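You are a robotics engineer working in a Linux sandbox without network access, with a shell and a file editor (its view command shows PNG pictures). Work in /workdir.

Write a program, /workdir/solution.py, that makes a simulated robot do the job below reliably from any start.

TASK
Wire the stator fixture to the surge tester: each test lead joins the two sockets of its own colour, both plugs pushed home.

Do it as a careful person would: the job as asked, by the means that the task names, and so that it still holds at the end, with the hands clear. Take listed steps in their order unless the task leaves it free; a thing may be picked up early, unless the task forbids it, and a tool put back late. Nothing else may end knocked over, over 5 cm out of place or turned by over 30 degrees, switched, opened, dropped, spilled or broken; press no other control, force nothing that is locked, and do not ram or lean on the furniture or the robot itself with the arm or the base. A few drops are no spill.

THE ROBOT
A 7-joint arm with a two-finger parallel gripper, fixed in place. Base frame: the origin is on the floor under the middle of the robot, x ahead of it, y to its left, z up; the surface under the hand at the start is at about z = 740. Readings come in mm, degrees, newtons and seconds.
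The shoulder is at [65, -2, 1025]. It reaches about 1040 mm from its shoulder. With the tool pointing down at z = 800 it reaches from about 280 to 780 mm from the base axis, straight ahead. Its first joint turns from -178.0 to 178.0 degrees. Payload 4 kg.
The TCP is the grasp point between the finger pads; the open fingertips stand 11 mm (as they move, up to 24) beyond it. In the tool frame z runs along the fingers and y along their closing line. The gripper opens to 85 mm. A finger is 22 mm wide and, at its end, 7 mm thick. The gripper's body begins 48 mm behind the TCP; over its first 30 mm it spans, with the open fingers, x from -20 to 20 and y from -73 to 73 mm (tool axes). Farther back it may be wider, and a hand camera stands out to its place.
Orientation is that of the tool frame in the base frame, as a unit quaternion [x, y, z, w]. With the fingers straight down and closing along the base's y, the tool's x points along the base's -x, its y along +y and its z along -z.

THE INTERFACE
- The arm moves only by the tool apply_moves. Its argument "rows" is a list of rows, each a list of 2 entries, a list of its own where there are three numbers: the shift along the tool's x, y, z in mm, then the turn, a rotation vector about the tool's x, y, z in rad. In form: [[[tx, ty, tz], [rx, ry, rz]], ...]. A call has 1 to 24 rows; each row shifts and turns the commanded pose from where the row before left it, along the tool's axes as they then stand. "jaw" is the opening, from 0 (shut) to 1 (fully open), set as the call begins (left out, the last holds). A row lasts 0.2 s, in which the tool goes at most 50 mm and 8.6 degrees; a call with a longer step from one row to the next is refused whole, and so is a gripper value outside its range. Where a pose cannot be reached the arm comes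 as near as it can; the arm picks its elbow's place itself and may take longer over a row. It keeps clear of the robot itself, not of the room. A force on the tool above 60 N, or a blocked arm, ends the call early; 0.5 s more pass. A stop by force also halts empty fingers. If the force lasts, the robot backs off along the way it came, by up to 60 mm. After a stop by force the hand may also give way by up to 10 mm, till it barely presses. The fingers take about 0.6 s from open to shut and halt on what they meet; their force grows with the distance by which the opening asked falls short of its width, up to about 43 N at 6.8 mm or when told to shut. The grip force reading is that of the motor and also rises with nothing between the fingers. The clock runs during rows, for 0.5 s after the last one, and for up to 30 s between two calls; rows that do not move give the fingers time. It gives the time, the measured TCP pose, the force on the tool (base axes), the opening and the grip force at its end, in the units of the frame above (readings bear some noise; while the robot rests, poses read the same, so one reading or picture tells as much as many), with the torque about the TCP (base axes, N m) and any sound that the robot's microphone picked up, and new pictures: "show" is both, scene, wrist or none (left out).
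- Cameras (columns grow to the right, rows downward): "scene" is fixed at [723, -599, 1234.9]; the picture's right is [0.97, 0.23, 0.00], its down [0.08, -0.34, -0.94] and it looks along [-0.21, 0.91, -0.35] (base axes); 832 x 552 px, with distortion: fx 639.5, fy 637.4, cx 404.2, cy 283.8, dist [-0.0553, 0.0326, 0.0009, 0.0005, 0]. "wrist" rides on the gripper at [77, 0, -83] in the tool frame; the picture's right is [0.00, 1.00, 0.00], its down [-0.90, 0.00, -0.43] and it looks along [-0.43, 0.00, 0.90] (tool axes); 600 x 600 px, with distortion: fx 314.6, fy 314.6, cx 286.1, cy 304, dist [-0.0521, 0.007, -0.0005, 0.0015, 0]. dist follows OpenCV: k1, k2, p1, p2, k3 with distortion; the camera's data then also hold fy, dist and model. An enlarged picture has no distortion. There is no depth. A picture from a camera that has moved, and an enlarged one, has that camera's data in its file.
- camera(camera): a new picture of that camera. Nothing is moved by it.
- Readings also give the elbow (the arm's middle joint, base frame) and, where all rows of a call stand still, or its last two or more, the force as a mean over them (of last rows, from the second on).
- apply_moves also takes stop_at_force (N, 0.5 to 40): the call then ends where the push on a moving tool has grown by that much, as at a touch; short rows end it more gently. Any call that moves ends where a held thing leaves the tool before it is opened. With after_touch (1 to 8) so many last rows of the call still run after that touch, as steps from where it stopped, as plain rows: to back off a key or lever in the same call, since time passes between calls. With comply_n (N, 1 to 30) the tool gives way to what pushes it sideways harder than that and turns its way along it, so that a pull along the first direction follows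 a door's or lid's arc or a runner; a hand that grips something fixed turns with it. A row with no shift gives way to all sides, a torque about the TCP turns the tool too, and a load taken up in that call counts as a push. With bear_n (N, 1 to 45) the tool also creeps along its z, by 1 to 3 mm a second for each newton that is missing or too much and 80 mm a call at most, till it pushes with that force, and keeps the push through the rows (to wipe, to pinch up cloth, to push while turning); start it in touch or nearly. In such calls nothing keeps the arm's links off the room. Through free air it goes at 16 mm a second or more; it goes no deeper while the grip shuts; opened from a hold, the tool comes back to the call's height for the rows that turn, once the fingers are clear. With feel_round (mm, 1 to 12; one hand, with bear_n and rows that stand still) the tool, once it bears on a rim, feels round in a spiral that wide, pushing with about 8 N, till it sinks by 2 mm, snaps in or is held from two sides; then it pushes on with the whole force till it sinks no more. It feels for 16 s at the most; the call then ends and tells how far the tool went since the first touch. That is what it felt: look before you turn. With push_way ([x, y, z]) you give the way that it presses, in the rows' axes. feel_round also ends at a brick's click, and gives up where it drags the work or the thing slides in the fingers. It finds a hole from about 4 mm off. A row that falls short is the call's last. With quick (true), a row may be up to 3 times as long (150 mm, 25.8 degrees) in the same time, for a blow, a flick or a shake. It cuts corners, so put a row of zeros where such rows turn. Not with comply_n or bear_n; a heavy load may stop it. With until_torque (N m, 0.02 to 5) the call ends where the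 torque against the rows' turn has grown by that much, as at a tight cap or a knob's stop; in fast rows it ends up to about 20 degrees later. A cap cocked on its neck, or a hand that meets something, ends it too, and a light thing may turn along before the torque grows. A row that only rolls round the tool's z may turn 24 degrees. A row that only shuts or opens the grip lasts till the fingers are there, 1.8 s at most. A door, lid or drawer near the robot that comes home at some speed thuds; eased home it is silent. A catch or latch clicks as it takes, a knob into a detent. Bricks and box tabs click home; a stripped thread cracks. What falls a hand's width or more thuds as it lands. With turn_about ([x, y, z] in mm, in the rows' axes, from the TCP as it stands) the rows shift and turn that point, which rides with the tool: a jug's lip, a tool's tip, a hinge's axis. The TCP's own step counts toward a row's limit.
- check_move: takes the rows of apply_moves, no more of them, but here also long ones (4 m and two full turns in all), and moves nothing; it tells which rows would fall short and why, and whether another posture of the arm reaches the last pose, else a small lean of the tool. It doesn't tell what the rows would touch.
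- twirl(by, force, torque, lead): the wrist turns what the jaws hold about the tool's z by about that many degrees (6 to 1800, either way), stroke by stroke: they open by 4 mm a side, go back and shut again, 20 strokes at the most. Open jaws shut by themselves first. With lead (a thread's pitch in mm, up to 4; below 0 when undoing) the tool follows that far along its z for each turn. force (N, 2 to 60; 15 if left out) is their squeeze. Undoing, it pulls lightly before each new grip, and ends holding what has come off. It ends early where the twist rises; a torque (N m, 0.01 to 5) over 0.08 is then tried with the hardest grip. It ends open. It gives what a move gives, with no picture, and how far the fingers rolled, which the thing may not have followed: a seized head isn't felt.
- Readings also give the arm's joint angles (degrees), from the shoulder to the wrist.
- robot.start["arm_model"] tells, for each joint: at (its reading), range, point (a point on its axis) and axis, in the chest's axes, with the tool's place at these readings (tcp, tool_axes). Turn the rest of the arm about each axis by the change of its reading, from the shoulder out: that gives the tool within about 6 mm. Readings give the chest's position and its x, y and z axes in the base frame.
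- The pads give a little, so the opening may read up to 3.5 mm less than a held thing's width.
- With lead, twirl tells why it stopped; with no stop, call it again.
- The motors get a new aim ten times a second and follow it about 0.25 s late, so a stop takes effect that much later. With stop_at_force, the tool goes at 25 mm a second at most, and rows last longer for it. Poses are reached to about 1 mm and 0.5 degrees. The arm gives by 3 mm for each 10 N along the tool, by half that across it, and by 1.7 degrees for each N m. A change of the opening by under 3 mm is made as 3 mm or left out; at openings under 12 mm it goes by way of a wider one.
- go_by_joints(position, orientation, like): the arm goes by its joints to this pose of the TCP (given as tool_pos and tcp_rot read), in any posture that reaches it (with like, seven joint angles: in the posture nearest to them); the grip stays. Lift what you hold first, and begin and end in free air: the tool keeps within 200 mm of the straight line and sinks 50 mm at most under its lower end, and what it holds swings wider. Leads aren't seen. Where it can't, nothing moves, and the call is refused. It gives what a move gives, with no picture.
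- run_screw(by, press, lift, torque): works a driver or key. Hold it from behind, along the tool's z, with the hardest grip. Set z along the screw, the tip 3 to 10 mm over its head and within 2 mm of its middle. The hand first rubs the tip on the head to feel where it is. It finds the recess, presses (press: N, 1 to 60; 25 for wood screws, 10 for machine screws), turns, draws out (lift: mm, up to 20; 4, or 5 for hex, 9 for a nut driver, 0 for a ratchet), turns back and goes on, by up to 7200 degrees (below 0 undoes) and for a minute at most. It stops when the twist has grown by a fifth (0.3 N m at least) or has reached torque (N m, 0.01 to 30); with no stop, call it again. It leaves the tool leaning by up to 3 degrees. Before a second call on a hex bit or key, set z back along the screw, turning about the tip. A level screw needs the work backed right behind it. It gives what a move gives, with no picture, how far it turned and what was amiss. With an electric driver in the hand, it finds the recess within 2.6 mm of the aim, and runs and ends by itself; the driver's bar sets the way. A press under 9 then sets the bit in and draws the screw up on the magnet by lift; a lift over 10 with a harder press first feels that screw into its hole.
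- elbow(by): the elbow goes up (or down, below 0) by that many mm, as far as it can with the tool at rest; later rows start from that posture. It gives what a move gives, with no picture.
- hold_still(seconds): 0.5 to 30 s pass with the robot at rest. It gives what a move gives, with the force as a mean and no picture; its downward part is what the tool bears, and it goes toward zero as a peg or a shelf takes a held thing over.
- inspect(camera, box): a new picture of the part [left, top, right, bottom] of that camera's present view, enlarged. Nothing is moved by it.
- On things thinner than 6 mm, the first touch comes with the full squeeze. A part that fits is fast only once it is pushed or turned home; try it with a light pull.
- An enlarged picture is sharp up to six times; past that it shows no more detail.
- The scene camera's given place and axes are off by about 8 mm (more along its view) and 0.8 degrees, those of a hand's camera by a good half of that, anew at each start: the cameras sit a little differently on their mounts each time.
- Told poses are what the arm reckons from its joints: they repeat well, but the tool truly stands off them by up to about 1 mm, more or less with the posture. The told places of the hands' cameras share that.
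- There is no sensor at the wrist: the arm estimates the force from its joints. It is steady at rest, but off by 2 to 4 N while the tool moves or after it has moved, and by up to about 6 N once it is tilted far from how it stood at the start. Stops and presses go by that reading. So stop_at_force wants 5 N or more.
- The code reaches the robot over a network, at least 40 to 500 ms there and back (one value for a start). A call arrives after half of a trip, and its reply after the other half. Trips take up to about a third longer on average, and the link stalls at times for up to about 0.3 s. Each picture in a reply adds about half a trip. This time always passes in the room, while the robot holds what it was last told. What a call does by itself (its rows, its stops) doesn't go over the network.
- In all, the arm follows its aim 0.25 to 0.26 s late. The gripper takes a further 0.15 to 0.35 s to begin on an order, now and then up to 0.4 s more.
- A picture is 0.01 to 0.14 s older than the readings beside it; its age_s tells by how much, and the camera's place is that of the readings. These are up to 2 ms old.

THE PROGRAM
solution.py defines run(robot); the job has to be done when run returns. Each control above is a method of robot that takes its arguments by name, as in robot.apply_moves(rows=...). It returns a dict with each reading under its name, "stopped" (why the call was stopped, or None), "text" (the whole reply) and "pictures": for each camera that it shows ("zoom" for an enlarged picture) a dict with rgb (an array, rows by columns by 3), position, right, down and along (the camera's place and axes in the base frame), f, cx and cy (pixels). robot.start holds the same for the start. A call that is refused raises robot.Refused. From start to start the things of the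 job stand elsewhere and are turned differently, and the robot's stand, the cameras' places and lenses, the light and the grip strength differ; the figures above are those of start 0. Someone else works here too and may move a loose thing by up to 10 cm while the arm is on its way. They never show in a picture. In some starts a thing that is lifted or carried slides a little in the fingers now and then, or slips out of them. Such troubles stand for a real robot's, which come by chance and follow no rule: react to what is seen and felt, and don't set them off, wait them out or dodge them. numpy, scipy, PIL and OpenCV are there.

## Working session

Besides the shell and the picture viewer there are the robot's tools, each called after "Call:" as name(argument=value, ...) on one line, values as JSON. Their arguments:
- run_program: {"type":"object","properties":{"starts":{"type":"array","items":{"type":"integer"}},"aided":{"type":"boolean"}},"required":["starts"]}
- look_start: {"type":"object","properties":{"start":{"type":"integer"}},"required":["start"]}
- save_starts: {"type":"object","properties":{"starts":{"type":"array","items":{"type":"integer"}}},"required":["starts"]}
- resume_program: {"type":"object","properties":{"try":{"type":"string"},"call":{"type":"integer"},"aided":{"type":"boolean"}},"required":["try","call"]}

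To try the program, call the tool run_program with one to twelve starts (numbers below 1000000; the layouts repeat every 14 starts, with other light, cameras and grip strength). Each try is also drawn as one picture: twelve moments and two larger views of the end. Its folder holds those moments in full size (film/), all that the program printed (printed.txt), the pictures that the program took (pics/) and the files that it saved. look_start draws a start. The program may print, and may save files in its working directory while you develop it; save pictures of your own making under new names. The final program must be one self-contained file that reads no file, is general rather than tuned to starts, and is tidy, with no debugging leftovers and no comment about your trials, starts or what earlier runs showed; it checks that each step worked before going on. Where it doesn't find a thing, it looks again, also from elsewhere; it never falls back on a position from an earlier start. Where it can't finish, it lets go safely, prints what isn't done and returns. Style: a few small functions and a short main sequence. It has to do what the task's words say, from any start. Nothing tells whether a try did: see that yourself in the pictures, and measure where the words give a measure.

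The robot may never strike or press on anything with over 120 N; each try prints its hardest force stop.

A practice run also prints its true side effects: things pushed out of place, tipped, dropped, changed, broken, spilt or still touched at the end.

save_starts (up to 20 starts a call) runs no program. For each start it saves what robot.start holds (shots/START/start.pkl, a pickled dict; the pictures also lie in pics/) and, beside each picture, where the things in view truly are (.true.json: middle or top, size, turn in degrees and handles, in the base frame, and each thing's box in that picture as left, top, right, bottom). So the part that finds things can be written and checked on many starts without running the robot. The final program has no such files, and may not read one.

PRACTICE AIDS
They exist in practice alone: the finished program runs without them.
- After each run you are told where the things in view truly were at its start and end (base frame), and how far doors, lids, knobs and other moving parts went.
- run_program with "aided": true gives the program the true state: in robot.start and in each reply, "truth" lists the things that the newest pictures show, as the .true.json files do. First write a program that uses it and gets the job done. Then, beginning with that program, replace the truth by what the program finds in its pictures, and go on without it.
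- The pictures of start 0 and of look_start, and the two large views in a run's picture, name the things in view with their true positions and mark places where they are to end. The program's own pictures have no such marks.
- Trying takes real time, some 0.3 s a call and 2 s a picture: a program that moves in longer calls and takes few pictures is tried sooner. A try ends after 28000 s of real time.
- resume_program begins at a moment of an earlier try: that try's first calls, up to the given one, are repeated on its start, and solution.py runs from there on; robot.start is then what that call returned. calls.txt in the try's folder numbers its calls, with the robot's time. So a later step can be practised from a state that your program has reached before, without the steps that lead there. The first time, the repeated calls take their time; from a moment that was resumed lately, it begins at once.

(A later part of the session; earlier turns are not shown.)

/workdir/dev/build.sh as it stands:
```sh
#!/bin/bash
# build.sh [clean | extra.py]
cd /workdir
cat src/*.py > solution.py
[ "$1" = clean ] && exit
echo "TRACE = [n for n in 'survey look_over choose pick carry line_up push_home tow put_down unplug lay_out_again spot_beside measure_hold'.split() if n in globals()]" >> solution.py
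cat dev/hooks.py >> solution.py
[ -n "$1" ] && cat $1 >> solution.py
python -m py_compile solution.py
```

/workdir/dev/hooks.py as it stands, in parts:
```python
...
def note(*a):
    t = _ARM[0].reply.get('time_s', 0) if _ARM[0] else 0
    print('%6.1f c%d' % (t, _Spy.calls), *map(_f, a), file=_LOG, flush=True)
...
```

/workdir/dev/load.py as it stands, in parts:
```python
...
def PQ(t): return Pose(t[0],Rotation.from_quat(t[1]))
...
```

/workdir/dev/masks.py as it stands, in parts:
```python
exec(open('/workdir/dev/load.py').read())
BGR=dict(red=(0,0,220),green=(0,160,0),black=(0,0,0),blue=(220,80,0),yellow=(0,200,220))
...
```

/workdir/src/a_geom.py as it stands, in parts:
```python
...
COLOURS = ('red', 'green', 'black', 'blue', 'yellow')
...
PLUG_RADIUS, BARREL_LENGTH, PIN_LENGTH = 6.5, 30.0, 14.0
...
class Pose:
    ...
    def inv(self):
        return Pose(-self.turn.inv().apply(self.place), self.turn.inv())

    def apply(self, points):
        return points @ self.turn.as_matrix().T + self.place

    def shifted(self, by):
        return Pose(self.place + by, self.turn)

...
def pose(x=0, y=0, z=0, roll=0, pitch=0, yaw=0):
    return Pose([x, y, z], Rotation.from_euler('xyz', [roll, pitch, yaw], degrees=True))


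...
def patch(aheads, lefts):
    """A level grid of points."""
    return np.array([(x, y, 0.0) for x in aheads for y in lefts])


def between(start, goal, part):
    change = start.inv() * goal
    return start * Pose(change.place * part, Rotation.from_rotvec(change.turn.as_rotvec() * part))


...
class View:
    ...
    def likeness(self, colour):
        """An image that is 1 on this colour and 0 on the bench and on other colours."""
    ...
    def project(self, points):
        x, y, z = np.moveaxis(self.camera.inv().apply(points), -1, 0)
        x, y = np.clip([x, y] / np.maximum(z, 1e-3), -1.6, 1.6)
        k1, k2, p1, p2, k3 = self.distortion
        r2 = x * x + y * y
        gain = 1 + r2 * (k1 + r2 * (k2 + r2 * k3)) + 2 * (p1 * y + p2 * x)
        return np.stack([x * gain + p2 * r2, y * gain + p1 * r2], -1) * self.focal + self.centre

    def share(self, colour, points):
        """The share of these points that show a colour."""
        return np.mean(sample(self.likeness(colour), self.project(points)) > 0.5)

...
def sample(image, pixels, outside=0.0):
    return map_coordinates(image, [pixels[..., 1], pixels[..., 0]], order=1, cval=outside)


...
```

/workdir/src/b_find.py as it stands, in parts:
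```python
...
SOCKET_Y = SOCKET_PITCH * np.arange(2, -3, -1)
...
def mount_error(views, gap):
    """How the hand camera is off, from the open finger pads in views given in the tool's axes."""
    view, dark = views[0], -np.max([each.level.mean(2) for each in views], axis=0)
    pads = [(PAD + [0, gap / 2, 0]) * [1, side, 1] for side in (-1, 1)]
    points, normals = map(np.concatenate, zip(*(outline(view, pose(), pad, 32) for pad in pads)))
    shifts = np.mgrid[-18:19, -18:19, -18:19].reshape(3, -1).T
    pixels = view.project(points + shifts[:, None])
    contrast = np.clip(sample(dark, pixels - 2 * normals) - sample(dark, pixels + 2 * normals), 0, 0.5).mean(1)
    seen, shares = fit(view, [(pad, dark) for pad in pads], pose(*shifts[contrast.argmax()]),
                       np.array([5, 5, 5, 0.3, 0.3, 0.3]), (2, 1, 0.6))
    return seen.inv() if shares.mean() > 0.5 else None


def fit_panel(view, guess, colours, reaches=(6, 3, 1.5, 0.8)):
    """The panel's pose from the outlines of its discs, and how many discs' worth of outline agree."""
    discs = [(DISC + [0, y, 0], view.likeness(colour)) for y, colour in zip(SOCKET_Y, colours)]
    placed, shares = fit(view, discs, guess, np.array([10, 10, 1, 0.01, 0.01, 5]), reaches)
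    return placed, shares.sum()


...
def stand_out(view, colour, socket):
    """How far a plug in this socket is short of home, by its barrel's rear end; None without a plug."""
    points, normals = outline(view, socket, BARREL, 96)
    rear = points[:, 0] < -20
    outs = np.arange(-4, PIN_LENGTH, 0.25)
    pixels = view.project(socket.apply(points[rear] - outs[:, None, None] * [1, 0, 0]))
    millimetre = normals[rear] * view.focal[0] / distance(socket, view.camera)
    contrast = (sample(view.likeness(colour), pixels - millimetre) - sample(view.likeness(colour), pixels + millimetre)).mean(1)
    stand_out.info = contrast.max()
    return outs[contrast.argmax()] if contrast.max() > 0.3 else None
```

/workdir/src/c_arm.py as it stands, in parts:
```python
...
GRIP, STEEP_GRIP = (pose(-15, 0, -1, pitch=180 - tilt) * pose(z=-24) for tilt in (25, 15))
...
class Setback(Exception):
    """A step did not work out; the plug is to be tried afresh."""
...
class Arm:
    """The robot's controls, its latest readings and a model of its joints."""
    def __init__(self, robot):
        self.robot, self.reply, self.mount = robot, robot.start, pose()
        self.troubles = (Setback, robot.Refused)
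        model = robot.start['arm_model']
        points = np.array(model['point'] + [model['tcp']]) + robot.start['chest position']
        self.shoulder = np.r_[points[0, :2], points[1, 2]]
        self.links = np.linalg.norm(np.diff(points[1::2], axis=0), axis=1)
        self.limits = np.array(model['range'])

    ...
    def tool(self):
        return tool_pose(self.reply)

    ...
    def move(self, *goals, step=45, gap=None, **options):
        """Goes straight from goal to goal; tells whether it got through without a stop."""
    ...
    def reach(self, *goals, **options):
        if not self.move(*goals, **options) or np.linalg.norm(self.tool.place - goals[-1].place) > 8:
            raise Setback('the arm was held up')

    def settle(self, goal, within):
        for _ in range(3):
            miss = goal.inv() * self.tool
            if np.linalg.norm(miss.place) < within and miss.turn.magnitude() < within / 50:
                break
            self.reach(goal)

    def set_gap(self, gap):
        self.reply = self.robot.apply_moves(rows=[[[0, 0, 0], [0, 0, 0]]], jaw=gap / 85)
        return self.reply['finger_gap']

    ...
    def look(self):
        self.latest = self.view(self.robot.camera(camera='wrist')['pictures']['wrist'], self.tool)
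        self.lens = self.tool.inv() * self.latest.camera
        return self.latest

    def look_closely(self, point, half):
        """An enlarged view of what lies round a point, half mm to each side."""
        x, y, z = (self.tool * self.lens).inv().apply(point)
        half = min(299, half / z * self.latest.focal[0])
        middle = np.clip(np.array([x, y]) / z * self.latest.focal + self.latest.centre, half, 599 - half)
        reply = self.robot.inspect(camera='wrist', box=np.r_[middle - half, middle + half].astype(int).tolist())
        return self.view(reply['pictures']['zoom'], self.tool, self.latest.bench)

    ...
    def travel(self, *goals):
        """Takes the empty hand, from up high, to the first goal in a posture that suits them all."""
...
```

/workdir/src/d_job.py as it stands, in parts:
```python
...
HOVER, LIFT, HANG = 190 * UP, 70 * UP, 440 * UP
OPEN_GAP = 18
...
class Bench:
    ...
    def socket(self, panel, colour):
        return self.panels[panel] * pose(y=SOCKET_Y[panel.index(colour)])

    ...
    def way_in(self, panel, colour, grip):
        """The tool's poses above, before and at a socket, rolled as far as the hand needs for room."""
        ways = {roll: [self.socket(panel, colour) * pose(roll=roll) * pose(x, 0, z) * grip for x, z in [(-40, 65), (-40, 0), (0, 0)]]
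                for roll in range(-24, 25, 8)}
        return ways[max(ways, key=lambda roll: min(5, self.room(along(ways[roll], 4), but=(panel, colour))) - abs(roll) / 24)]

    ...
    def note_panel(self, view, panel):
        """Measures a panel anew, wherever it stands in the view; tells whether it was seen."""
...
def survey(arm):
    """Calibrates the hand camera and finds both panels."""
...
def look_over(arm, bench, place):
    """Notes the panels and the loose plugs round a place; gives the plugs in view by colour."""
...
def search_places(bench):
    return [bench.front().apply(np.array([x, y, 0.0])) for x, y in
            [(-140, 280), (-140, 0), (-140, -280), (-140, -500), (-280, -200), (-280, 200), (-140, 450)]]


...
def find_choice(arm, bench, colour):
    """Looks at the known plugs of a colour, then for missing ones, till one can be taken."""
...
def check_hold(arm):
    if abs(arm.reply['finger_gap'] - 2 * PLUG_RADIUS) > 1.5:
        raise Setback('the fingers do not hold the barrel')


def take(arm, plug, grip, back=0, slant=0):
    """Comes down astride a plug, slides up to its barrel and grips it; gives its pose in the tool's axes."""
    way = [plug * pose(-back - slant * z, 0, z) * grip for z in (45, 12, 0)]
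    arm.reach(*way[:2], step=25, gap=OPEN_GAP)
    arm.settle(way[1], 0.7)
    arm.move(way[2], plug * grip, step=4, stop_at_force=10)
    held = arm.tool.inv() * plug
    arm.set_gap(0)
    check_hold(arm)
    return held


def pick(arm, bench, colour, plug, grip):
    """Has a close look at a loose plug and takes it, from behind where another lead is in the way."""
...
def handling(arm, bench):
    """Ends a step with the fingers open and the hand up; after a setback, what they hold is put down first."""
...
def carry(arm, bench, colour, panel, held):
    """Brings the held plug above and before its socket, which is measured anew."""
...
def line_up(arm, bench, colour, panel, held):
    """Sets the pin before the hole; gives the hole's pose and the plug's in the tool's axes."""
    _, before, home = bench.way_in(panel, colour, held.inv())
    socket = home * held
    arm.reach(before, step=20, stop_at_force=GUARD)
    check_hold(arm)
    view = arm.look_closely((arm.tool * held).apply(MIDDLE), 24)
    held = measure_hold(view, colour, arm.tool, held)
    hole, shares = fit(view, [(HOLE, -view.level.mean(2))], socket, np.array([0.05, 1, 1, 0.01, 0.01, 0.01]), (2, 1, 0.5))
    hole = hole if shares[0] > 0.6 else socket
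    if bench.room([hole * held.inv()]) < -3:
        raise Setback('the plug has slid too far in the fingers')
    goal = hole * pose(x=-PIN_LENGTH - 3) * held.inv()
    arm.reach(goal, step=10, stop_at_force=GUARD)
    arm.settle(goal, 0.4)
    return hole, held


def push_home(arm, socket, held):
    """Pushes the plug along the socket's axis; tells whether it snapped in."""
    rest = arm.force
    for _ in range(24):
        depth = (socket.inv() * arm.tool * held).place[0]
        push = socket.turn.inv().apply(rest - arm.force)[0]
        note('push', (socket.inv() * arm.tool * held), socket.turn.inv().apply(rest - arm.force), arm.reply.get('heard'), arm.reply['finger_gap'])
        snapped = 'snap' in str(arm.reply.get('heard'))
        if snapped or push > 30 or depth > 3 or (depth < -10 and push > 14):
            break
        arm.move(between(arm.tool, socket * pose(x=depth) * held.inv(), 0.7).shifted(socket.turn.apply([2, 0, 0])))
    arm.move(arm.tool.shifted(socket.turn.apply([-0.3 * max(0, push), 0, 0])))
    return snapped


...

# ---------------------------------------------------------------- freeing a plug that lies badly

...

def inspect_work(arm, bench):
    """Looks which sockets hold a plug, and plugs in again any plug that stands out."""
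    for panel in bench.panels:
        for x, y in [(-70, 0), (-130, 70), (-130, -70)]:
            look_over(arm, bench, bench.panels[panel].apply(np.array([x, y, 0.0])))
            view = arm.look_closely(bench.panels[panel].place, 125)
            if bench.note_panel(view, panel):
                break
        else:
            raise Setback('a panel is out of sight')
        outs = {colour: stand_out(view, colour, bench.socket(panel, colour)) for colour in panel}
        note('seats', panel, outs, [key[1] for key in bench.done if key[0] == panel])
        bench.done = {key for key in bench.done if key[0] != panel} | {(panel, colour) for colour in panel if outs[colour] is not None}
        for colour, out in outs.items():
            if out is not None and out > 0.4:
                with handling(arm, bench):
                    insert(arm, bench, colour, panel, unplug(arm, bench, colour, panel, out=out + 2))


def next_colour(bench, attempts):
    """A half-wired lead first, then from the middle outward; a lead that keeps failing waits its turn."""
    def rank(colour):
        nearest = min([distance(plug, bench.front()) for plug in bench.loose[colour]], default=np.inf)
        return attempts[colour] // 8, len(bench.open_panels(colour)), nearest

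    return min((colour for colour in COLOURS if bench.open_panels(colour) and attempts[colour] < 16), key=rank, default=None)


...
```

```bash
cd /workdir; python dev/jm.py 2 640 016_start18:78 77 $(ls runs/016_start18/ | grep -E "inspect.*jpg" | sed -n '9p' | cut -c2-4 | sed 's/^0*//') end; grep -B3 " c602 seats" runs/016_start18/log.txt | cut -c1-200
```

```text
 848.5 c601 look_over   [298.29, 344.01, 788.77] -> {blue:[]} J 
 848.5 c602 PIC p092_inspect_work
 848.5 c602   fit <0.3 0.3 0.8|-0.0 -0.0 -0.0> [0.79, 0.79, 0.83, 0.73, 0.79]
 848.5 c602 seats T {red:-1.25 yellow:-2.25 blue:5.00 black:-2.50 green:-2.00} [black red green yellow]
```

View /workdir/v/m.png

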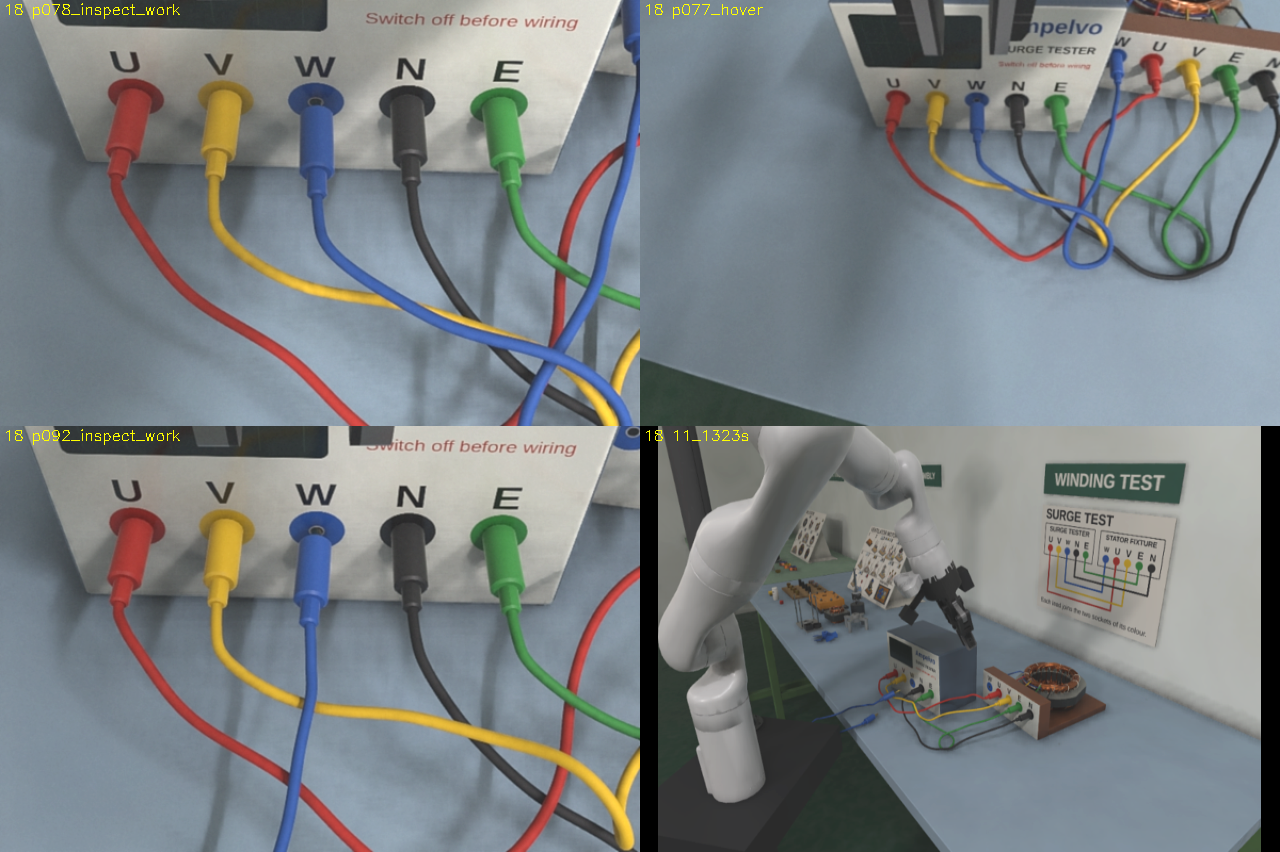

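```bash
cd /workdir; cat > /tmp/extra.py <<'EOF'

def push3(arm, socket, held, rest, target):
    rec = []
    for _ in range(24):
        place = (socket.inv() * arm.tool * held).place
        push = socket.turn.inv().apply(rest - arm.force)
        snapped = 'snap' in str(arm.reply.get('heard'))
        rec.append('%.1f:%.0f,%.0f,%.0f' % (place[0], *push))
        if snapped or push[0] > 19 or place[0] > 0 or (place[0] < -10 and push[0] > 13): break
        aside = 0.7 * place if place[0] < -14.5 else 0.2 * place + 0.3 * push
        step = 0.5 * (target - push[0]) if target and place[0] > -8.5 and push[0] > 5 else 2
        arm.move(between(arm.tool, socket * pose(*place) * held.inv(), 0.7).shifted(socket.turn.apply([step, -aside[1], -aside[2]])))
    arm.move(arm.tool.shifted(socket.turn.apply([-0.4 * max(0, push[0]), 0, 0])))
    note('TRACE', ' '.join(rec))
    return snapped or 'snap' in str(arm.reply.get('heard')), rec[-1]
def pull3(arm, socket, held, rest):
    rec = []
    for _ in range(24):
        place = (socket.inv() * arm.tool * held).place
        push = socket.turn.inv().apply(rest - arm.force)
        rec.append('%.1f:%.0f,%.0f,%.0f%s' % (place[0], *push, '*' * ('pop' in str(arm.reply.get('heard')))))
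        if place[0] < -20 or push[0] < -25: break
        aside = 0.2 * place + 0.3 * push
        arm.move(between(arm.tool, socket * pose(*place) * held.inv(), 0.7).shifted(socket.turn.apply([-3, -aside[1], -aside[2]])))
    note('PULL', ' '.join(rec))
def _run0(robot):
    arm = Arm(robot); bench = survey(arm)
    for place in search_places(bench)[:3]:
        with suppress(*arm.troubles): look_over(arm, bench, place)
    colour = next_colour(bench, dict.fromkeys(COLOURS, 0))
    plug, panel, grip, poses = find_choice(arm, bench, colour)
    arm.travel(*poses); held = pick(arm, bench, colour, plug, grip)
    panel = [p for p in bench.panels if p[0] == 'red'][0]
    rng = np.random.default_rng(1); first = bench.panels[panel]
    for dz, dp in [(0, 0), (-0.5, -1), (0.5, 1), (0, -1.5)]:
        for target in (0, 22, 27):
            carry(arm, bench, colour, panel, held); was = bench.panels[panel]
            hole, held = line_up(arm, bench, colour, panel, held)
            aim = hole * pose(x=-14, z=dz) * pose(pitch=dp) * pose(x=14)
            arm.settle(aim * pose(x=-17) * held.inv(), 0.3)
            ok, peak = push3(arm, aim, held, arm.force, target); txt = '%s %s' % (ok, peak)
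            for again in range(5):
                arm.set_gap(OPEN_GAP); depth = (hole.inv() * arm.tool * held).place[0]
                depth = max(0, depth) if ok else depth
                hole = hole * pose(x=max(0, depth if ok else depth + 6.5)); depth = 0 if ok else min(depth, -6.5)
                held = GRIP.inv(); arm.reach(hole * pose(x=depth) * GRIP); arm.settle(hole * pose(x=depth) * GRIP, 0.4); rest = arm.force; arm.set_gap(0)
                if ok: break
                ok, peak = push3(arm, hole, held, rest, target); txt += ' | regrip %s %s' % (ok, peak)
            note('RESULT', colour, target, dz, dp, txt, 'box', first.inv() * was)
            pull3(arm, hole, held, rest)
            arm.reach(hole * pose(x=-40) * GRIP)
EOF
dev/build.sh /tmp/extra.py; echo ok
```

```text
ok
```

Call:
run_program(starts=[4,18,19,27], aided=true)

```text
start 4: the program ran to its end; ended at 295 s after 256 calls; force stops 0; side effects: test lead red fixture plug is still touched; picture: runs/020_start4/film.png
truly, at the start (base frame, mm): blue test lead middle [135.0, 632.0, 743.0]; blue test plug middle [241.0, 684.0, 746.0], turned -79.0 degrees; blue test plug middle [253.0, 625.0, 746.0], turned -79.0 degrees; green test lead middle [228.0, 335.0, 743.0]; green test plug middle [235.0, 454.0, 746.0], turned -18.0 degrees; green test plug middle [292.0, 435.0, 746.0], turned -18.0 degrees; red test lead middle [323.0, 277.0, 743.0]; red test plug middle [380.0, 379.0, 746.0], turned -43.0 degrees; red test plug middle [425.0, 338.0, 746.0], turned -43.0 degrees; black test lead middle [376.0, 207.0, 743.0]; black test plug middle [468.0, 282.0, 746.0], turned -67.0 degrees; black test plug middle [492.0, 227.0, 746.0], turned -67.0 degrees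; yellow test lead middle [662.0, 54.0, 743.0]; yellow test plug middle [653.0, 172.0, 746.0], turned -11.0 degrees; yellow test plug middle [712.0, 161.0, 746.0], turned -11.0 degrees; stator fixture middle [619.0, 385.0, 781.0], turned -46.0 degrees
truly, at the end (base frame, mm): blue test lead middle [135.0, 632.0, 743.0]; blue test plug middle [241.0, 684.0, 746.0], turned -79.0 degrees; blue test plug middle [253.0, 625.0, 746.0], turned -79.0 degrees; green test lead middle [243.0, 355.0, 743.0]; green test plug middle [240.0, 467.0, 747.0], turned -17.0 degrees; green test plug middle [305.0, 464.0, 747.0], turned -15.0 degrees; red test lead middle [271.0, 464.0, 759.0]; red test plug middle [352.0, 385.0, 747.0], turned -130.0 degrees; red test plug middle [365.0, 533.0, 787.0], turned -46.0 degrees; black test lead middle [376.0, 207.0, 743.0]; black test plug middle [468.0, 282.0, 746.0], turned -67.0 degrees; black test plug middle [492.0, 227.0, 746.0], turned -67.0 degrees; yellow test lead middle [662.0, 54.0, 743.0]; yellow test plug middle [653.0, 172.0, 746.0], turned -11.0 degrees; yellow test plug middle [712.0, 161.0, 746.0], turned -11.0 degrees; surge tester middle [471.0, 529.0, 815.0], turned -50.0 degrees
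Traceback (most recent call last):
  File "solution.py", line 1044, in run
    try: _run0(_Spy(robot))
         ~~~~~^^^^^^^^^^^^^
  File "solution.py", line 1098, in _run0
    arm.reach(hole * pose(x=-40) * GRIP)
    ~~~~~~~~~^^^^^^^^^^^^^^^^^^^^^^^^^^^
  File "solution.py", line 379, in reach
    raise Setback('the arm was held up')
<run_path>.Setback: the arm was held up

END done 0 sim 294.4 real 638

start 18: the program ran to its end; ended at 509 s after 474 calls; force stops 0; side effects: test lead red fixture plug is still touched; picture: runs/020_start18/film.png
truly, at the start (base frame, mm): blue test lead middle [135.0, 632.0, 743.0]; blue test plug middle [241.0, 684.0, 746.0], turned -79.0 degrees; blue test plug middle [253.0, 625.0, 746.0], turned -79.0 degrees; green test lead middle [228.0, 335.0, 743.0]; green test plug middle [235.0, 454.0, 746.0], turned -18.0 degrees; green test plug middle [292.0, 435.0, 746.0], turned -18.0 degrees; red test lead middle [323.0, 277.0, 743.0]; red test plug middle [380.0, 379.0, 746.0], turned -43.0 degrees; red test plug middle [425.0, 338.0, 746.0], turned -43.0 degrees; black test lead middle [376.0, 207.0, 743.0]; black test plug middle [468.0, 282.0, 746.0], turned -67.0 degrees; black test plug middle [492.0, 227.0, 746.0], turned -67.0 degrees; yellow test lead middle [662.0, 54.0, 743.0]; yellow test plug middle [653.0, 172.0, 746.0], turned -11.0 degrees; yellow test plug middle [712.0, 161.0, 746.0], turned -11.0 degrees
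truly, at the end (base frame, mm): blue test lead middle [135.0, 632.0, 743.0]; blue test plug middle [241.0, 684.0, 746.0], turned -79.0 degrees; blue test plug middle [253.0, 625.0, 746.0], turned -79.0 degrees; green test lead middle [239.0, 345.0, 743.0]; green test plug middle [235.0, 455.0, 747.0], turned -19.0 degrees; green test plug middle [301.0, 454.0, 747.0], turned -18.0 degrees; red test lead middle [256.0, 470.0, 757.0]; red test plug middle [319.0, 373.0, 747.0], turned -153.0 degrees; red test plug middle [351.0, 528.0, 787.0], turned -53.0 degrees; black test lead middle [376.0, 207.0, 743.0]; black test plug middle [468.0, 282.0, 746.0], turned -67.0 degrees; black test plug middle [492.0, 227.0, 746.0], turned -67.0 degrees; yellow test lead middle [662.0, 54.0, 743.0]; yellow test plug middle [653.0, 172.0, 746.0], turned -11.0 degrees; yellow test plug middle [712.0, 161.0, 746.0], turned -11.0 degrees; surge tester middle [471.0, 529.0, 815.0], turned -51.0 degrees
Traceback (most recent call last):
  File "solution.py", line 1044, in run
    try: _run0(_Spy(robot))
         ~~~~~^^^^^^^^^^^^^
  File "solution.py", line 1098, in _run0
    arm.reach(hole * pose(x=-40) * GRIP)
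    ~~~~~~~~~^^^^^^^^^^^^^^^^^^^^^^^^^^^
  File "solution.py", line 379, in reach
    raise Setback('the arm was held up')
<run_path>.Setback: the arm was held up

END done 0 sim 509.2 real 1060

start 19: the program ran to its end; ended at 688 s after 634 calls; force stops 0; side effects: surge tester is still touched; test lead red fixture plug is still touched; picture: runs/020_start19/film.png
truly, at the start (base frame, mm): blue test lead middle [405.0, 59.0, 743.0]; blue test plug middle [485.0, 147.0, 746.0], turned -57.0 degrees; blue test plug middle [517.0, 96.0, 746.0], turned -57.0 degrees; green test lead middle [342.0, -92.0, 743.0]; green test plug middle [435.0, -19.0, 746.0], turned -66.0 degrees; green test plug middle [459.0, -74.0, 746.0], turned -66.0 degrees; red test lead middle [328.0, -187.0, 743.0]; red test plug middle [430.0, -127.0, 746.0], turned -74.0 degrees; red test plug middle [446.0, -185.0, 746.0], turned -74.0 degrees; black test lead middle [253.0, -285.0, 742.0]; black test plug middle [370.0, -270.0, 746.0], turned -97.0 degrees; black test plug middle [363.0, -329.0, 746.0], turned -97.0 degrees; yellow test lead middle [422.0, -563.0, 743.0]; yellow test plug middle [540.0, -567.0, 746.0], turned -107.0 degrees; yellow test plug middle [523.0, -624.0, 746.0], turned -107.0 degrees; surge tester middle [615.0, -133.0, 815.0], turned -90.0 degrees
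truly, at the end (base frame, mm): blue test lead middle [403.0, 63.0, 743.0]; blue test plug middle [485.0, 147.0, 746.0], turned -57.0 degrees; blue test plug middle [517.0, 96.0, 747.0], turned -60.0 degrees; green test lead middle [350.0, -94.0, 743.0]; green test plug middle [436.0, -18.0, 747.0], turned -66.0 degrees; green test plug middle [473.0, -75.0, 747.0], turned -67.0 degrees; red test lead middle [493.0, -32.0, 758.0]; red test plug middle [409.0, -128.0, 747.0], turned 142.0 degrees; red test plug middle [614.0, -62.0, 788.0], turned -104.0 degrees; black test lead middle [253.0, -285.0, 742.0]; black test plug middle [370.0, -270.0, 746.0], turned -97.0 degrees; black test plug middle [363.0, -329.0, 746.0], turned -97.0 degrees; yellow test lead middle [422.0, -563.0, 743.0]; yellow test plug middle [540.0, -567.0, 746.0], turned -107.0 degrees; yellow test plug middle [523.0, -624.0, 746.0], turned -107.0 degrees; surge tester middle [668.0, -151.0, 815.0], turned -106.0 degrees
ast):
  File "solution.py", line 1044, in run
    try: _run0(_Spy(robot))
         ~~~~~^^^^^^^^^^^^^
  File "solution.py", line 1093, in _run0
    held = GRIP.inv(); arm.reach(hole * pose(x=depth) * GRIP); arm.settle(hole * pose(x=depth) * GRIP, 0.4); rest = arm.force; arm.set_gap(0)
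                                                               ~~~~~~~~~~^^^^^^^^^^^^^^^^^^^^^^^^^^^^^^^^^^
  File "solution.py", line 386, in settle
    self.reach(goal)
    ~~~~~~~~~~^^^^^^
  File "solution.py", line 379, in reach
    raise Setback('the arm was held up')
<run_path>.Setback: the arm was held up

END done 0 sim 687.9 real 1474

start 27: the program ran to its end; ended at 469 s after 330 calls; force stops 0; side effects: test lead black tester plug is still touched; picture: runs/020_start27/film.png
truly, at the start (base frame, mm): blue test lead middle [122.0, 511.0, 743.0]; blue test plug middle [193.0, 606.0, 746.0], turned -52.0 degrees; blue test plug middle [230.0, 558.0, 746.0], turned -52.0 degrees; green test lead middle [176.0, 385.0, 743.0]; green test plug middle [239.0, 485.0, 746.0], turned -47.0 degrees; green test plug middle [280.0, 441.0, 746.0], turned -47.0 degrees; red test lead middle [235.0, 251.0, 743.0]; red test plug middle [304.0, 352.0, 746.0], turned -48.0 degrees; red test plug middle [340.0, 298.0, 746.0], turned -49.0 degrees; black test lead middle [367.0, 223.0, 743.0]; black test plug middle [428.0, 326.0, 746.0], turned -40.0 degrees; black test plug middle [467.0, 284.0, 746.0], turned -46.0 degrees; yellow test lead middle [624.0, 172.0, 743.0]; yellow test plug middle [730.0, 224.0, 746.0], turned -78.0 degrees; yellow test plug middle [742.0, 165.0, 746.0], turned -78.0 degrees; surge tester middle [423.0, 518.0, 815.0], turned -45.0 degrees
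truly, at the end (base frame, mm): blue test lead middle [122.0, 511.0, 743.0]; blue test plug middle [193.0, 606.0, 746.0], turned -52.0 degrees; blue test plug middle [230.0, 558.0, 746.0], turned -52.0 degrees; green test lead middle [176.0, 385.0, 743.0]; green test plug middle [239.0, 485.0, 746.0], turned -47.0 degrees; green test plug middle [280.0, 441.0, 746.0], turned -47.0 degrees; red test lead middle [235.0, 251.0, 743.0]; red test plug middle [304.0, 352.0, 747.0], turned -48.0 degrees; red test plug middle [341.0, 298.0, 747.0], turned -49.0 degrees; black test lead middle [327.0, 301.0, 756.0]; black test plug middle [373.0, 418.0, 788.0], turned -43.0 degrees; black test plug middle [468.0, 289.0, 747.0], turned -86.0 degrees; yellow test lead middle [624.0, 172.0, 743.0]; yellow test plug middle [730.0, 224.0, 746.0], turned -78.0 degrees; yellow test plug middle [742.0, 165.0, 746.0], turned -78.0 degrees; surge tester middle [427.0, 524.0, 815.0], turned -44.0 degrees
Traceback (most recent call last):
  File "solution.py", line 1044, in run
    try: _run0(_Spy(robot))
         ~~~~~^^^^^^^^^^^^^
  File "solution.py", line 1098, in _run0
    arm.reach(hole * pose(x=-40) * GRIP)
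    ~~~~~~~~~^^^^^^^^^^^^^^^^^^^^^^^^^^^
  File "solution.py", line 379, in reach
    raise Setback('the arm was held up')
<run_path>.Setback: the arm was held up

END done 0 sim 469.1 real 873
```

```bash
cd /workdir; for s in 4 18 19 27; do echo == $s; grep -E "RESULT" runs/020_start$s/log.txt | cut -c14-220| sed 's/|-\?[0-9.]* -\?[0-9.]* \(-\?[0-9.]*>\)/|\1/'; grep PULL runs/020_start$s/log.txt | sed -n '1p;$p' | cut -c14-260; done
```

```text
== 4
SULT red 0 0 0 True 2.1:10,-1,1 box <0.1 -1.3 -0.8|-0.0>
ESULT red 22 0 0 False 1.0:13,1,1 | regrip False 0.6:13,-3,-1 | regrip False 1.0:14,-2,-3 | regrip False 5.2:7,-1,0 | regrip False 1.1:6,-1,2 | regrip False 2.7:3,-1,-1 box <-0.2 -1.0 -1.0|-0.0>
ESULT red 27 0 0 False 3.7:13,-2,-1 | regrip False 3.8:13,-2,-0 | regrip False 4.3:15,-0,-1 | regrip False 2.1:19,-3,-1 | regrip False 2.6:16,-4,-4 | regrip False -8.4:3,1,-2 box <23.2 -7.0 -1.2|-0.0 0.0 -5.
LL -0.2:1,-2,-1 -0.2:-4,-2,-1 -1.9:-8,-2,-0 -7.8:-3,-0,-0 -12.3:1,1,-1* -15.2:-1,1,-0 -17.5:-0,1,-1 -20.6:-1,2,-1
ULL -8.4:4,2,-3 -8.7:-1,0,-1 -10.8:-3,1,-0 -13.7:-1,3,-2 -15.8:-3,4,-1 -18.3:-4,6,-3 -19.8:-6,7,-2 -22.3:-5,11,-3
== 18
SULT red 0 0 0 True 0.1:14,-1,-2 box <-0.7 -0.6 2.8|-0.4>
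SULT red 22 0 0 True 1.2:10,3,-1 box <-1.1 -0.6 2.8|-0.2>
ESULT red 27 0 0 True 1.6:15,3,-2 box <-1.2 -0.5 3.1|-0.3>
ESULT red 0 -0.50 -1 True 1.1:8,1,0 box <-1.1 -0.5 2.8|-0.3>
ESULT red 22 -0.50 -1 True 2.4:15,0,-2 box <-0.9 -0.8 2.9|-0.4>
ESULT red 27 -0.50 -1 False 5.5:16,-3,-2 | regrip False -1.9:19,-2,-9 | regrip False 6.9:15,0,-7 | regrip False 4.6:16,-1,-3 | regrip False 5.6:12,1,-3 | regrip False 3.8:10,-3,-6 box <-1.0 -0.4 3.3|-0.0 -0.
ESULT red 0 0.50 1 False 0.1:12,-0,1 | regrip True 1.5:11,-1,0 box <26.2 -9.8 3.0|-5.8>
ESULT red 22 0.50 1 True 3.8:9,-0,-2 box <29.4 -8.3 3.0|-7.6>
ESULT red 27 0.50 1 False 0.7:14,0,-1 | regrip False 3.6:14,-3,-2 | regrip False 0.8:19,-1,-2 | regrip False -5.5:21,1,-5 | regrip False -0.5:20,-1,-4 | regrip False 3.9:-11,24,-2 box <31.3 -7.2 2.9|-0.0 -0.
LL 0.3:-1,1,-1 0.4:-6,-0,-1 -0.5:-11,-1,-0 -6.3:-3,1,-1 -11.7:1,2,-0* -14.2:-1,1,-0 -17.5:-2,0,-1 -20.4:-1,1,-1
ULL 3.9:-12,24,-1 1.2:-16,17,-1 -3.2:-16,14,-0 -6.8:-14,15,-2 -10.7:-13,12,-3 -13.5:-13,13,-1 -16.5:-15,13,-1 -19.2:-12,14,-0 -22.1:-14,14,-2
== 19
SULT red 0 0 0 True 2.5:11,1,0 box <0.3 0.2 1.3|-0.1>
SULT red 22 0 0 True 2.0:9,-0,-0 box <0.4 0.2 1.4|-0.1>
ESULT red 27 0 0 True 2.6:19,-1,-4 box <-0.1 0.3 1.3|-0.1>
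ESULT red 0 -0.50 -1 False 0.5:13,-1,-0 | regrip True -0.9:8,0,1 box <0.2 -0.1 1.5|0.1>
ESULT red 22 -0.50 -1 False 1.7:12,-1,-1 | regrip True -2.9:13,-1,-1 box <1.7 1.6 1.9|-1.5>
ESULT red 27 -0.50 -1 False 0.3:11,-2,4 | regrip False 0.4:16,-4,-7 | regrip False 7.6:15,-3,-3 | regrip False 5.6:16,1,-1 | regrip False 6.0:17,-4,-1 | regrip False 2.1:10,-1,0 box <4.0 2.5 1.6|0.0 -0.0 -2.
ESULT red 0 0.50 1 False 1.3:13,-1,-1 | regrip True -2.1:9,-0,1 box <29.5 -3.6 1.8|-8.1>
ESULT red 22 0.50 1 True 0.2:10,1,-2 box <32.7 -2.7 1.4|-9.2>
ESULT red 27 0.50 1 False 1.8:14,-0,-2 | regrip True -1.5:15,-2,-5 box <33.2 -2.4 1.3|-9.5>
ESULT red 0 0 -1.50 True 3.4:9,-0,2 box <37.3 -1.9 1.4|-11.3>
ESULT red 22 0 -1.50 False 4.0:14,-2,-2 | regrip False 1.1:15,-5,-4 | regrip False -5.7:21,-3,-6 | regrip False -5.5:20,-4,-4 | regrip False -6.1:21,-1,-4 | regrip False 0.5:18,-2,1 box <38.4 -1.0 1.6|-0.0 -
LL -0.8:1,-0,0 -0.9:-5,-0,-0 -3.1:-8,1,1 -8.4:-4,0,1 -13.3:-0,0,1* -15.9:-0,-0,1 -18.3:-1,1,1 -21.4:-1,0,0
ULL 0.6:7,-5,3 0.6:2,-7,5 0.5:-2,-6,4 -0.9:-4,-4,2 -1.8:-7,-2,3 -3.9:-11,-1,1 -6.8:-11,1,1 -9.1:-12,3,2 -11.7:-13,3,2 -13.6:-14,4,1 -17.3:-14,6,3 -24.6:-7,15,5
== 27
SULT black 0 0 0 True 3.0:11,-1,0 box <-0.8 -0.3 1.7|-0.1>
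SULT black 22 0 0 True 3.5:13,-0,-2 box <-0.7 -0.3 1.5|-0.1>
ESULT black 27 0 0 True 2.0:14,1,-3 box <-0.6 -0.2 1.6|-0.1>
ESULT black 0 -0.50 -1 True 3.1:10,-1,0 box <-0.8 -0.5 1.5|-0.1>
ESULT black 22 -0.50 -1 True 2.7:9,1,-3 box <-0.4 -0.3 1.6|-0.0>
ESULT black 27 -0.50 -1 False 1.8:17,2,-2 | regrip True 4.0:15,2,-1 box <-0.9 -0.1 1.6|-0.1>
ESULT black 0 0.50 1 True 2.5:10,-2,3 box <7.2 -1.7 1.5|2.1>
ESULT black 22 0.50 1 False 0.4:16,0,-1 | regrip True -1.1:16,2,-2 box <7.3 -1.7 1.4|2.0>
LL -0.3:1,1,-0 -0.2:-5,0,0 -2.3:-8,1,-0 -8.1:-4,-1,-0 -12.7:0,-0,-2* -15.1:-0,-0,-1 -18.4:0,0,0 -21.3:0,1,0
ULL -1.2:-1,-1,-1 -1.1:-6,-1,-1 -1.1:-10,-1,-1 -1.1:-16,-0,-1 -1.5:-22,-2,0 -3.5:-24,-1,6 -5.3:-27,-1,3
```

```bash
cd /workdir; cat > dev/bench_seats.py <<'EOF'
exec(open('/workdir/dev/load.py').read())
import re
def cases(pattern):
    for d in sorted(glob.glob('/workdir/runs/'+pattern)):
        pic=None
        for l in open(d+'/log.txt'):
            m=re.search(r'PIC (p\d+_(inspect_work|read_panel))',l)
            if m: pic=m[1]
            m=re.search(r'seats (\w) \{(.*?)\} \[(.*?)\]',l)
            if m:
                v=rec(f'{d}/{pic}.pkl'); panel=[p for p in v.panels if (p[0]=='red')==(m[1]=='T')][0]
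                placed,_=fit_panel(v,v.panels[panel],panel)
                yield d.split('/')[-1],pic,v,panel,placed,m[3].split()
if __name__=='__main__':
    out=[]
    for d,pic,v,panel,placed,done in cases('016_*'):
        out.append((d,pic,panel,(placed.place,placed.turn.as_quat()),done))
    pickle.dump(out,open('/workdir/dev/seats.pkl','wb')); print(len(out))
EOF
python dev/bench_seats.py
cat > /tmp/t.py <<'EOF'
exec(open('/workdir/dev/load.py').read())
R={}
for d,pic,panel,placed,done in pickle.load(open('/workdir/dev/seats.pkl','rb')):
    v=rec(f'/workdir/runs/{d}/{pic}.pkl'); placed=PQ(placed)
    for c,y in zip(panel,SOCKET_Y):
        s=placed*pose(y=y); o=stand_out(v,c,s)
        sh=sample(v.likeness(c),v.project(s.apply(patch(range(-28,-15),range(-5,6)))))
        R.setdefault((c,c in done),[]).append((round(float(stand_out.info),2),round(float(np.percentile(sh,25)),2),o,d[-2:]+pic[:4]))
for k,r in sorted(R.items()):
    r.sort(key=lambda t:t[0]); a=np.array([t[:2] for t in r])
    print(k,len(r),'contrast',a[:,0].min(),np.median(a[:,0]),a[:,0].max(),'fill',a[:,1].min(),np.median(a[:,1]),a[:,1].max())
    if not k[1]: print('    ',[t for t in r if t[0]>0.15 or t[1]>0.2])
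EOF
python /tmp/t.py 2>&1 | sed 's/np.float64//g'
```

```text
85
('black', False) 11 contrast 0.01 0.06 0.69 fill 0.0 0.0 0.99
     [(0.69, 0.99, (1.25), '27p022')]
('black', True) 74 contrast 0.34 0.63 0.78 fill 0.59 0.91 1.0
('blue', False) 61 contrast 0.0 0.0 0.5 fill 0.0 0.0 0.92
     [(0.27, 0.57, None, '18p078'), (0.33, 0.81, (5.25), '18p059'), (0.35, 0.92, (5.0), '18p092'), (0.41, 0.63, (5.0), '18p127'), (0.5, 0.72, (1.0), '18p136')]
('blue', True) 24 contrast 0.43 0.535 0.63 fill 0.66 0.83 1.0
('green', False) 15 contrast 0.0 0.0 0.57 fill 0.0 0.0 0.85
     [(0.57, 0.85, (3.75), '18p031')]
('green', True) 70 contrast 0.39 0.58 0.68 fill 0.76 0.86 0.98
('red', False) 6 contrast 0.0 0.005 0.01 fill 0.01 0.02 0.02
     []
('red', True) 79 contrast 0.51 0.6 0.65 fill 0.85 0.96 1.0
('yellow', False) 30 contrast 0.01 0.02 0.47 fill 0.04 0.06 1.0
     [(0.47, 1.0, (3.5), '18p049'), (0.47, 1.0, (4.5), '19p045')]
('yellow', True) 55 contrast 0.47 0.57 0.67 fill 0.87 1.0 1.0
```

```bash
cd /workdir; cp -r src dev/src_016; python - <<'EOF'
import re
p='/workdir/src/b_find.py'; s=open(p).read()
old=s[s.index("    stand_out.info = contrast.max()"):]
new='''    filled = view.share(colour, socket.apply(patch(range(-28, -15), range(-5, 6)))) > 0.4
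    return outs[contrast.argmax()] + 2 if filled and contrast.max() > 0.15 else None
'''
s=s.replace(old,new); open(p,'w').write(s)

p='/workdir/src/c_arm.py'; s=open(p).read()
s=s.replace('''    def set_gap(self, gap):
''','''    def set_gap(self, gap):
''')
s=s.replace('''        self.robot, self.reply, self.mount = robot, robot.start, pose()
''','''        self.robot, self.reply, self.mount, self.free_force = robot, robot.start, pose(), np.zeros(3)
''')
open(p,'w').write(s)

p='/workdir/src/d_job.py'; s=open(p).read()
s=s.replace('''    held = arm.tool.inv() * plug
    arm.set_gap(0)
''','''    held, arm.free_force = arm.tool.inv() * plug, arm.force
    arm.set_gap(0)
''')
s=s.replace('''    arm.settle(goal, 0.4)
    return hole, held
''','''    arm.settle(goal, 0.4)
    arm.free_force = arm.force
    return hole, held
''')
a=s.index("def push_home("); b=s.index("# ---------------------------------------------------------------- freeing")
s=s[:a]+'''TWIST, FINE = 0, 2


def slide(arm, socket, held, step):
    """Works the held plug in or out, giving way sideways, till it snaps in, is out or sticks; gives its depth."""
    for count in range(30):
        place = (socket.inv() * arm.tool * held).place
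        push = socket.turn.inv().apply(arm.free_force - arm.force)
        note('push', (socket.inv() * arm.tool * held), push, arm.reply.get('heard'), arm.reply['finger_gap'])
        snapped = 'snap' in str(arm.reply.get('heard'))
        stuck = push[0] * np.sign(step) > (12 if place[0] < -10 else 18)
        if snapped or stuck or place[0] * np.sign(step) > (2 if step > 0 else 22):
            break
        aside = 0.7 * place if place[0] < -PIN_LENGTH else 0.2 * place + 0.3 * push
        twist = TWIST * (-1) ** count * (place[0] > -9)
        straight = between(arm.tool, socket * pose(*place, roll=twist) * held.inv(), 0.7)
        arm.move(straight.shifted(socket.turn.apply([FINE if step > 0 and place[0] > -9 else step, -aside[1], -aside[2]])))
    arm.move(arm.tool.shifted(socket.turn.apply([-0.4 * push[0], 0, 0])))
    return snapped, place[0], push[0]


def insert(arm, bench, colour, panel, held):
    """Plugs in, lining up afresh each time that the pin misses the hole."""
    for _ in range(3):
        hole, held = line_up(arm, bench, colour, panel, held)
        snapped, depth, _ = slide(arm, hole, held, 2)
        if snapped:
            bench.done.add((panel, colour))
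            return
        if depth > -9:
            arm.set_gap(OPEN_GAP)
            raise Setback('the plug did not snap home')
        pull_out(arm, hole, held)
    raise Setback('the pin did not find the hole')


def pull_out(arm, socket, held):
    _, depth, push = slide(arm, socket, held, -3)
    if depth > -20 or push < -6:
        arm.set_gap(OPEN_GAP)
        raise Setback('the plug does not come out')
    check_hold(arm)


def take_at_socket(arm, bench, colour, panel, *then, out=0):
    """Grips a plug in its socket, in a posture that suits the poses then; gives the socket and the hold."""
    above, _, home = bench.way_in(panel, colour, GRIP)
    arm.travel(above.shifted(LIFT), home, above, *then)
    arm.reach(above, gap=OPEN_GAP)
    bench.note_panel(arm.look(), panel)
    socket = bench.way_in(panel, colour, GRIP)[-1] * GRIP.inv()
    return socket, take(arm, socket * pose(x=-out), GRIP)


def unplug(arm, bench, colour, panel, *then, out=0):
    socket, held = take_at_socket(arm, bench, colour, panel, *then, out=out)
    bench.done.discard((panel, colour))
    pull_out(arm, socket, held)
    return held


'''+s[b:]
a=s.index("def inspect_work("); b=s.index("def next_colour(")
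s=s[:a]+'''def read_panel(arm, bench, panel):
    """Notes which sockets of a panel hold a plug; gives how far these stand out, by colour."""
    for x, y in [(-70, 0), (-130, 70), (-130, -70)]:
        look_over(arm, bench, bench.panels[panel].apply(np.array([x, y, 0.0])))
        view = arm.look_closely(bench.panels[panel].place, 125)
        if bench.note_panel(view, panel):
            outs = {colour: stand_out(view, colour, bench.socket(panel, colour)) for colour in panel}
            note('seats', panel, outs, [key[1] for key in bench.done if key[0] == panel])
            outs = {colour: out for colour, out in outs.items() if out is not None}
            bench.done = {key for key in bench.done if key[0] != panel} | {(panel, colour) for colour in outs}
            return outs
    raise Setback('a panel is out of sight')


def inspect_work(arm, bench):
    """Looks at both panels, and pushes home any plug that stands out, with a fresh grip each time."""
    for panel in bench.panels:
        for again in range(6):
            out, colour = max([(out, colour) for colour, out in read_panel(arm, bench, panel).items()], default=(0, None))
            if out < 2.4:
                break
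            with handling(arm, bench):
                if again == 3:
                    insert(arm, bench, colour, panel, unplug(arm, bench, colour, panel, out=out))
                else:
                    slide(arm, *take_at_socket(arm, bench, colour, panel, out=out), 2)
                    arm.set_gap(OPEN_GAP)


'''+s[b:]
open(p,'w').write(s)
EOF
sed -i "s/line_up push_home tow/line_up slide tow/" dev/build.sh
cat > /tmp/extra.py <<'EOF'

def _run0(robot):
    global TWIST, FINE, note
    arm = Arm(robot); bench = survey(arm)
    for place in search_places(bench)[:3]:
        with suppress(*arm.troubles): look_over(arm, bench, place)
    colour = next_colour(bench, dict.fromkeys(COLOURS, 0))
    plug, panel, grip, poses = find_choice(arm, bench, colour)
    arm.travel(*poses); held = pick(arm, bench, colour, plug, grip)
    panel = [p for p in bench.panels if p[0] == 'red'][0]
    first = bench.panels[panel]; FINE = 1.3; note0 = note; rec = []
    def note(*a):
        note0(*a)
        if a[0] == 'push': rec.append((a[1].place[0], *a[2]))
    def peak(): 
        r = max(rec, key=lambda r: r[1]); rec.clear(); return '%.1f:%.1f,%.0f,%.0f' % r
    for dz, dp in [(0, 0), (-0.5, -1), (0.5, 1), (0, -1.5)]:
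        for TWIST in (0, 1.5, 4):
            carry(arm, bench, colour, panel, held); was = bench.panels[panel]
            hole, held = line_up(arm, bench, colour, panel, held)
            aim = hole * pose(x=-14, z=dz) * pose(pitch=dp) * pose(x=14)
            arm.settle(aim * pose(x=-17) * held.inv(), 0.3); arm.free_force = arm.force; rec.clear()
            ok = slide(arm, aim, held, 2)[0]; txt = '%s %s' % (ok, peak())
            for again in range(5):
                arm.set_gap(OPEN_GAP)
                with handling(arm, bench): pass
                out = read_panel(arm, bench, panel)[colour] if not ok else 0
                if out < 2.4: break
                ok = slide(arm, *take_at_socket(arm, bench, colour, panel, out=out), 2)[0]; txt += ' | out %.1f %s %s' % (out, ok, peak())
            note('RESULT', colour, TWIST, dz, dp, txt, 'box', first.inv() * was)
            held = unplug(arm, bench, colour, panel)
            arm.reach(arm.tool * held * pose(x=-18) * held.inv())
EOF
dev/build.sh /tmp/extra.py; echo ok
```

```text
ok
```

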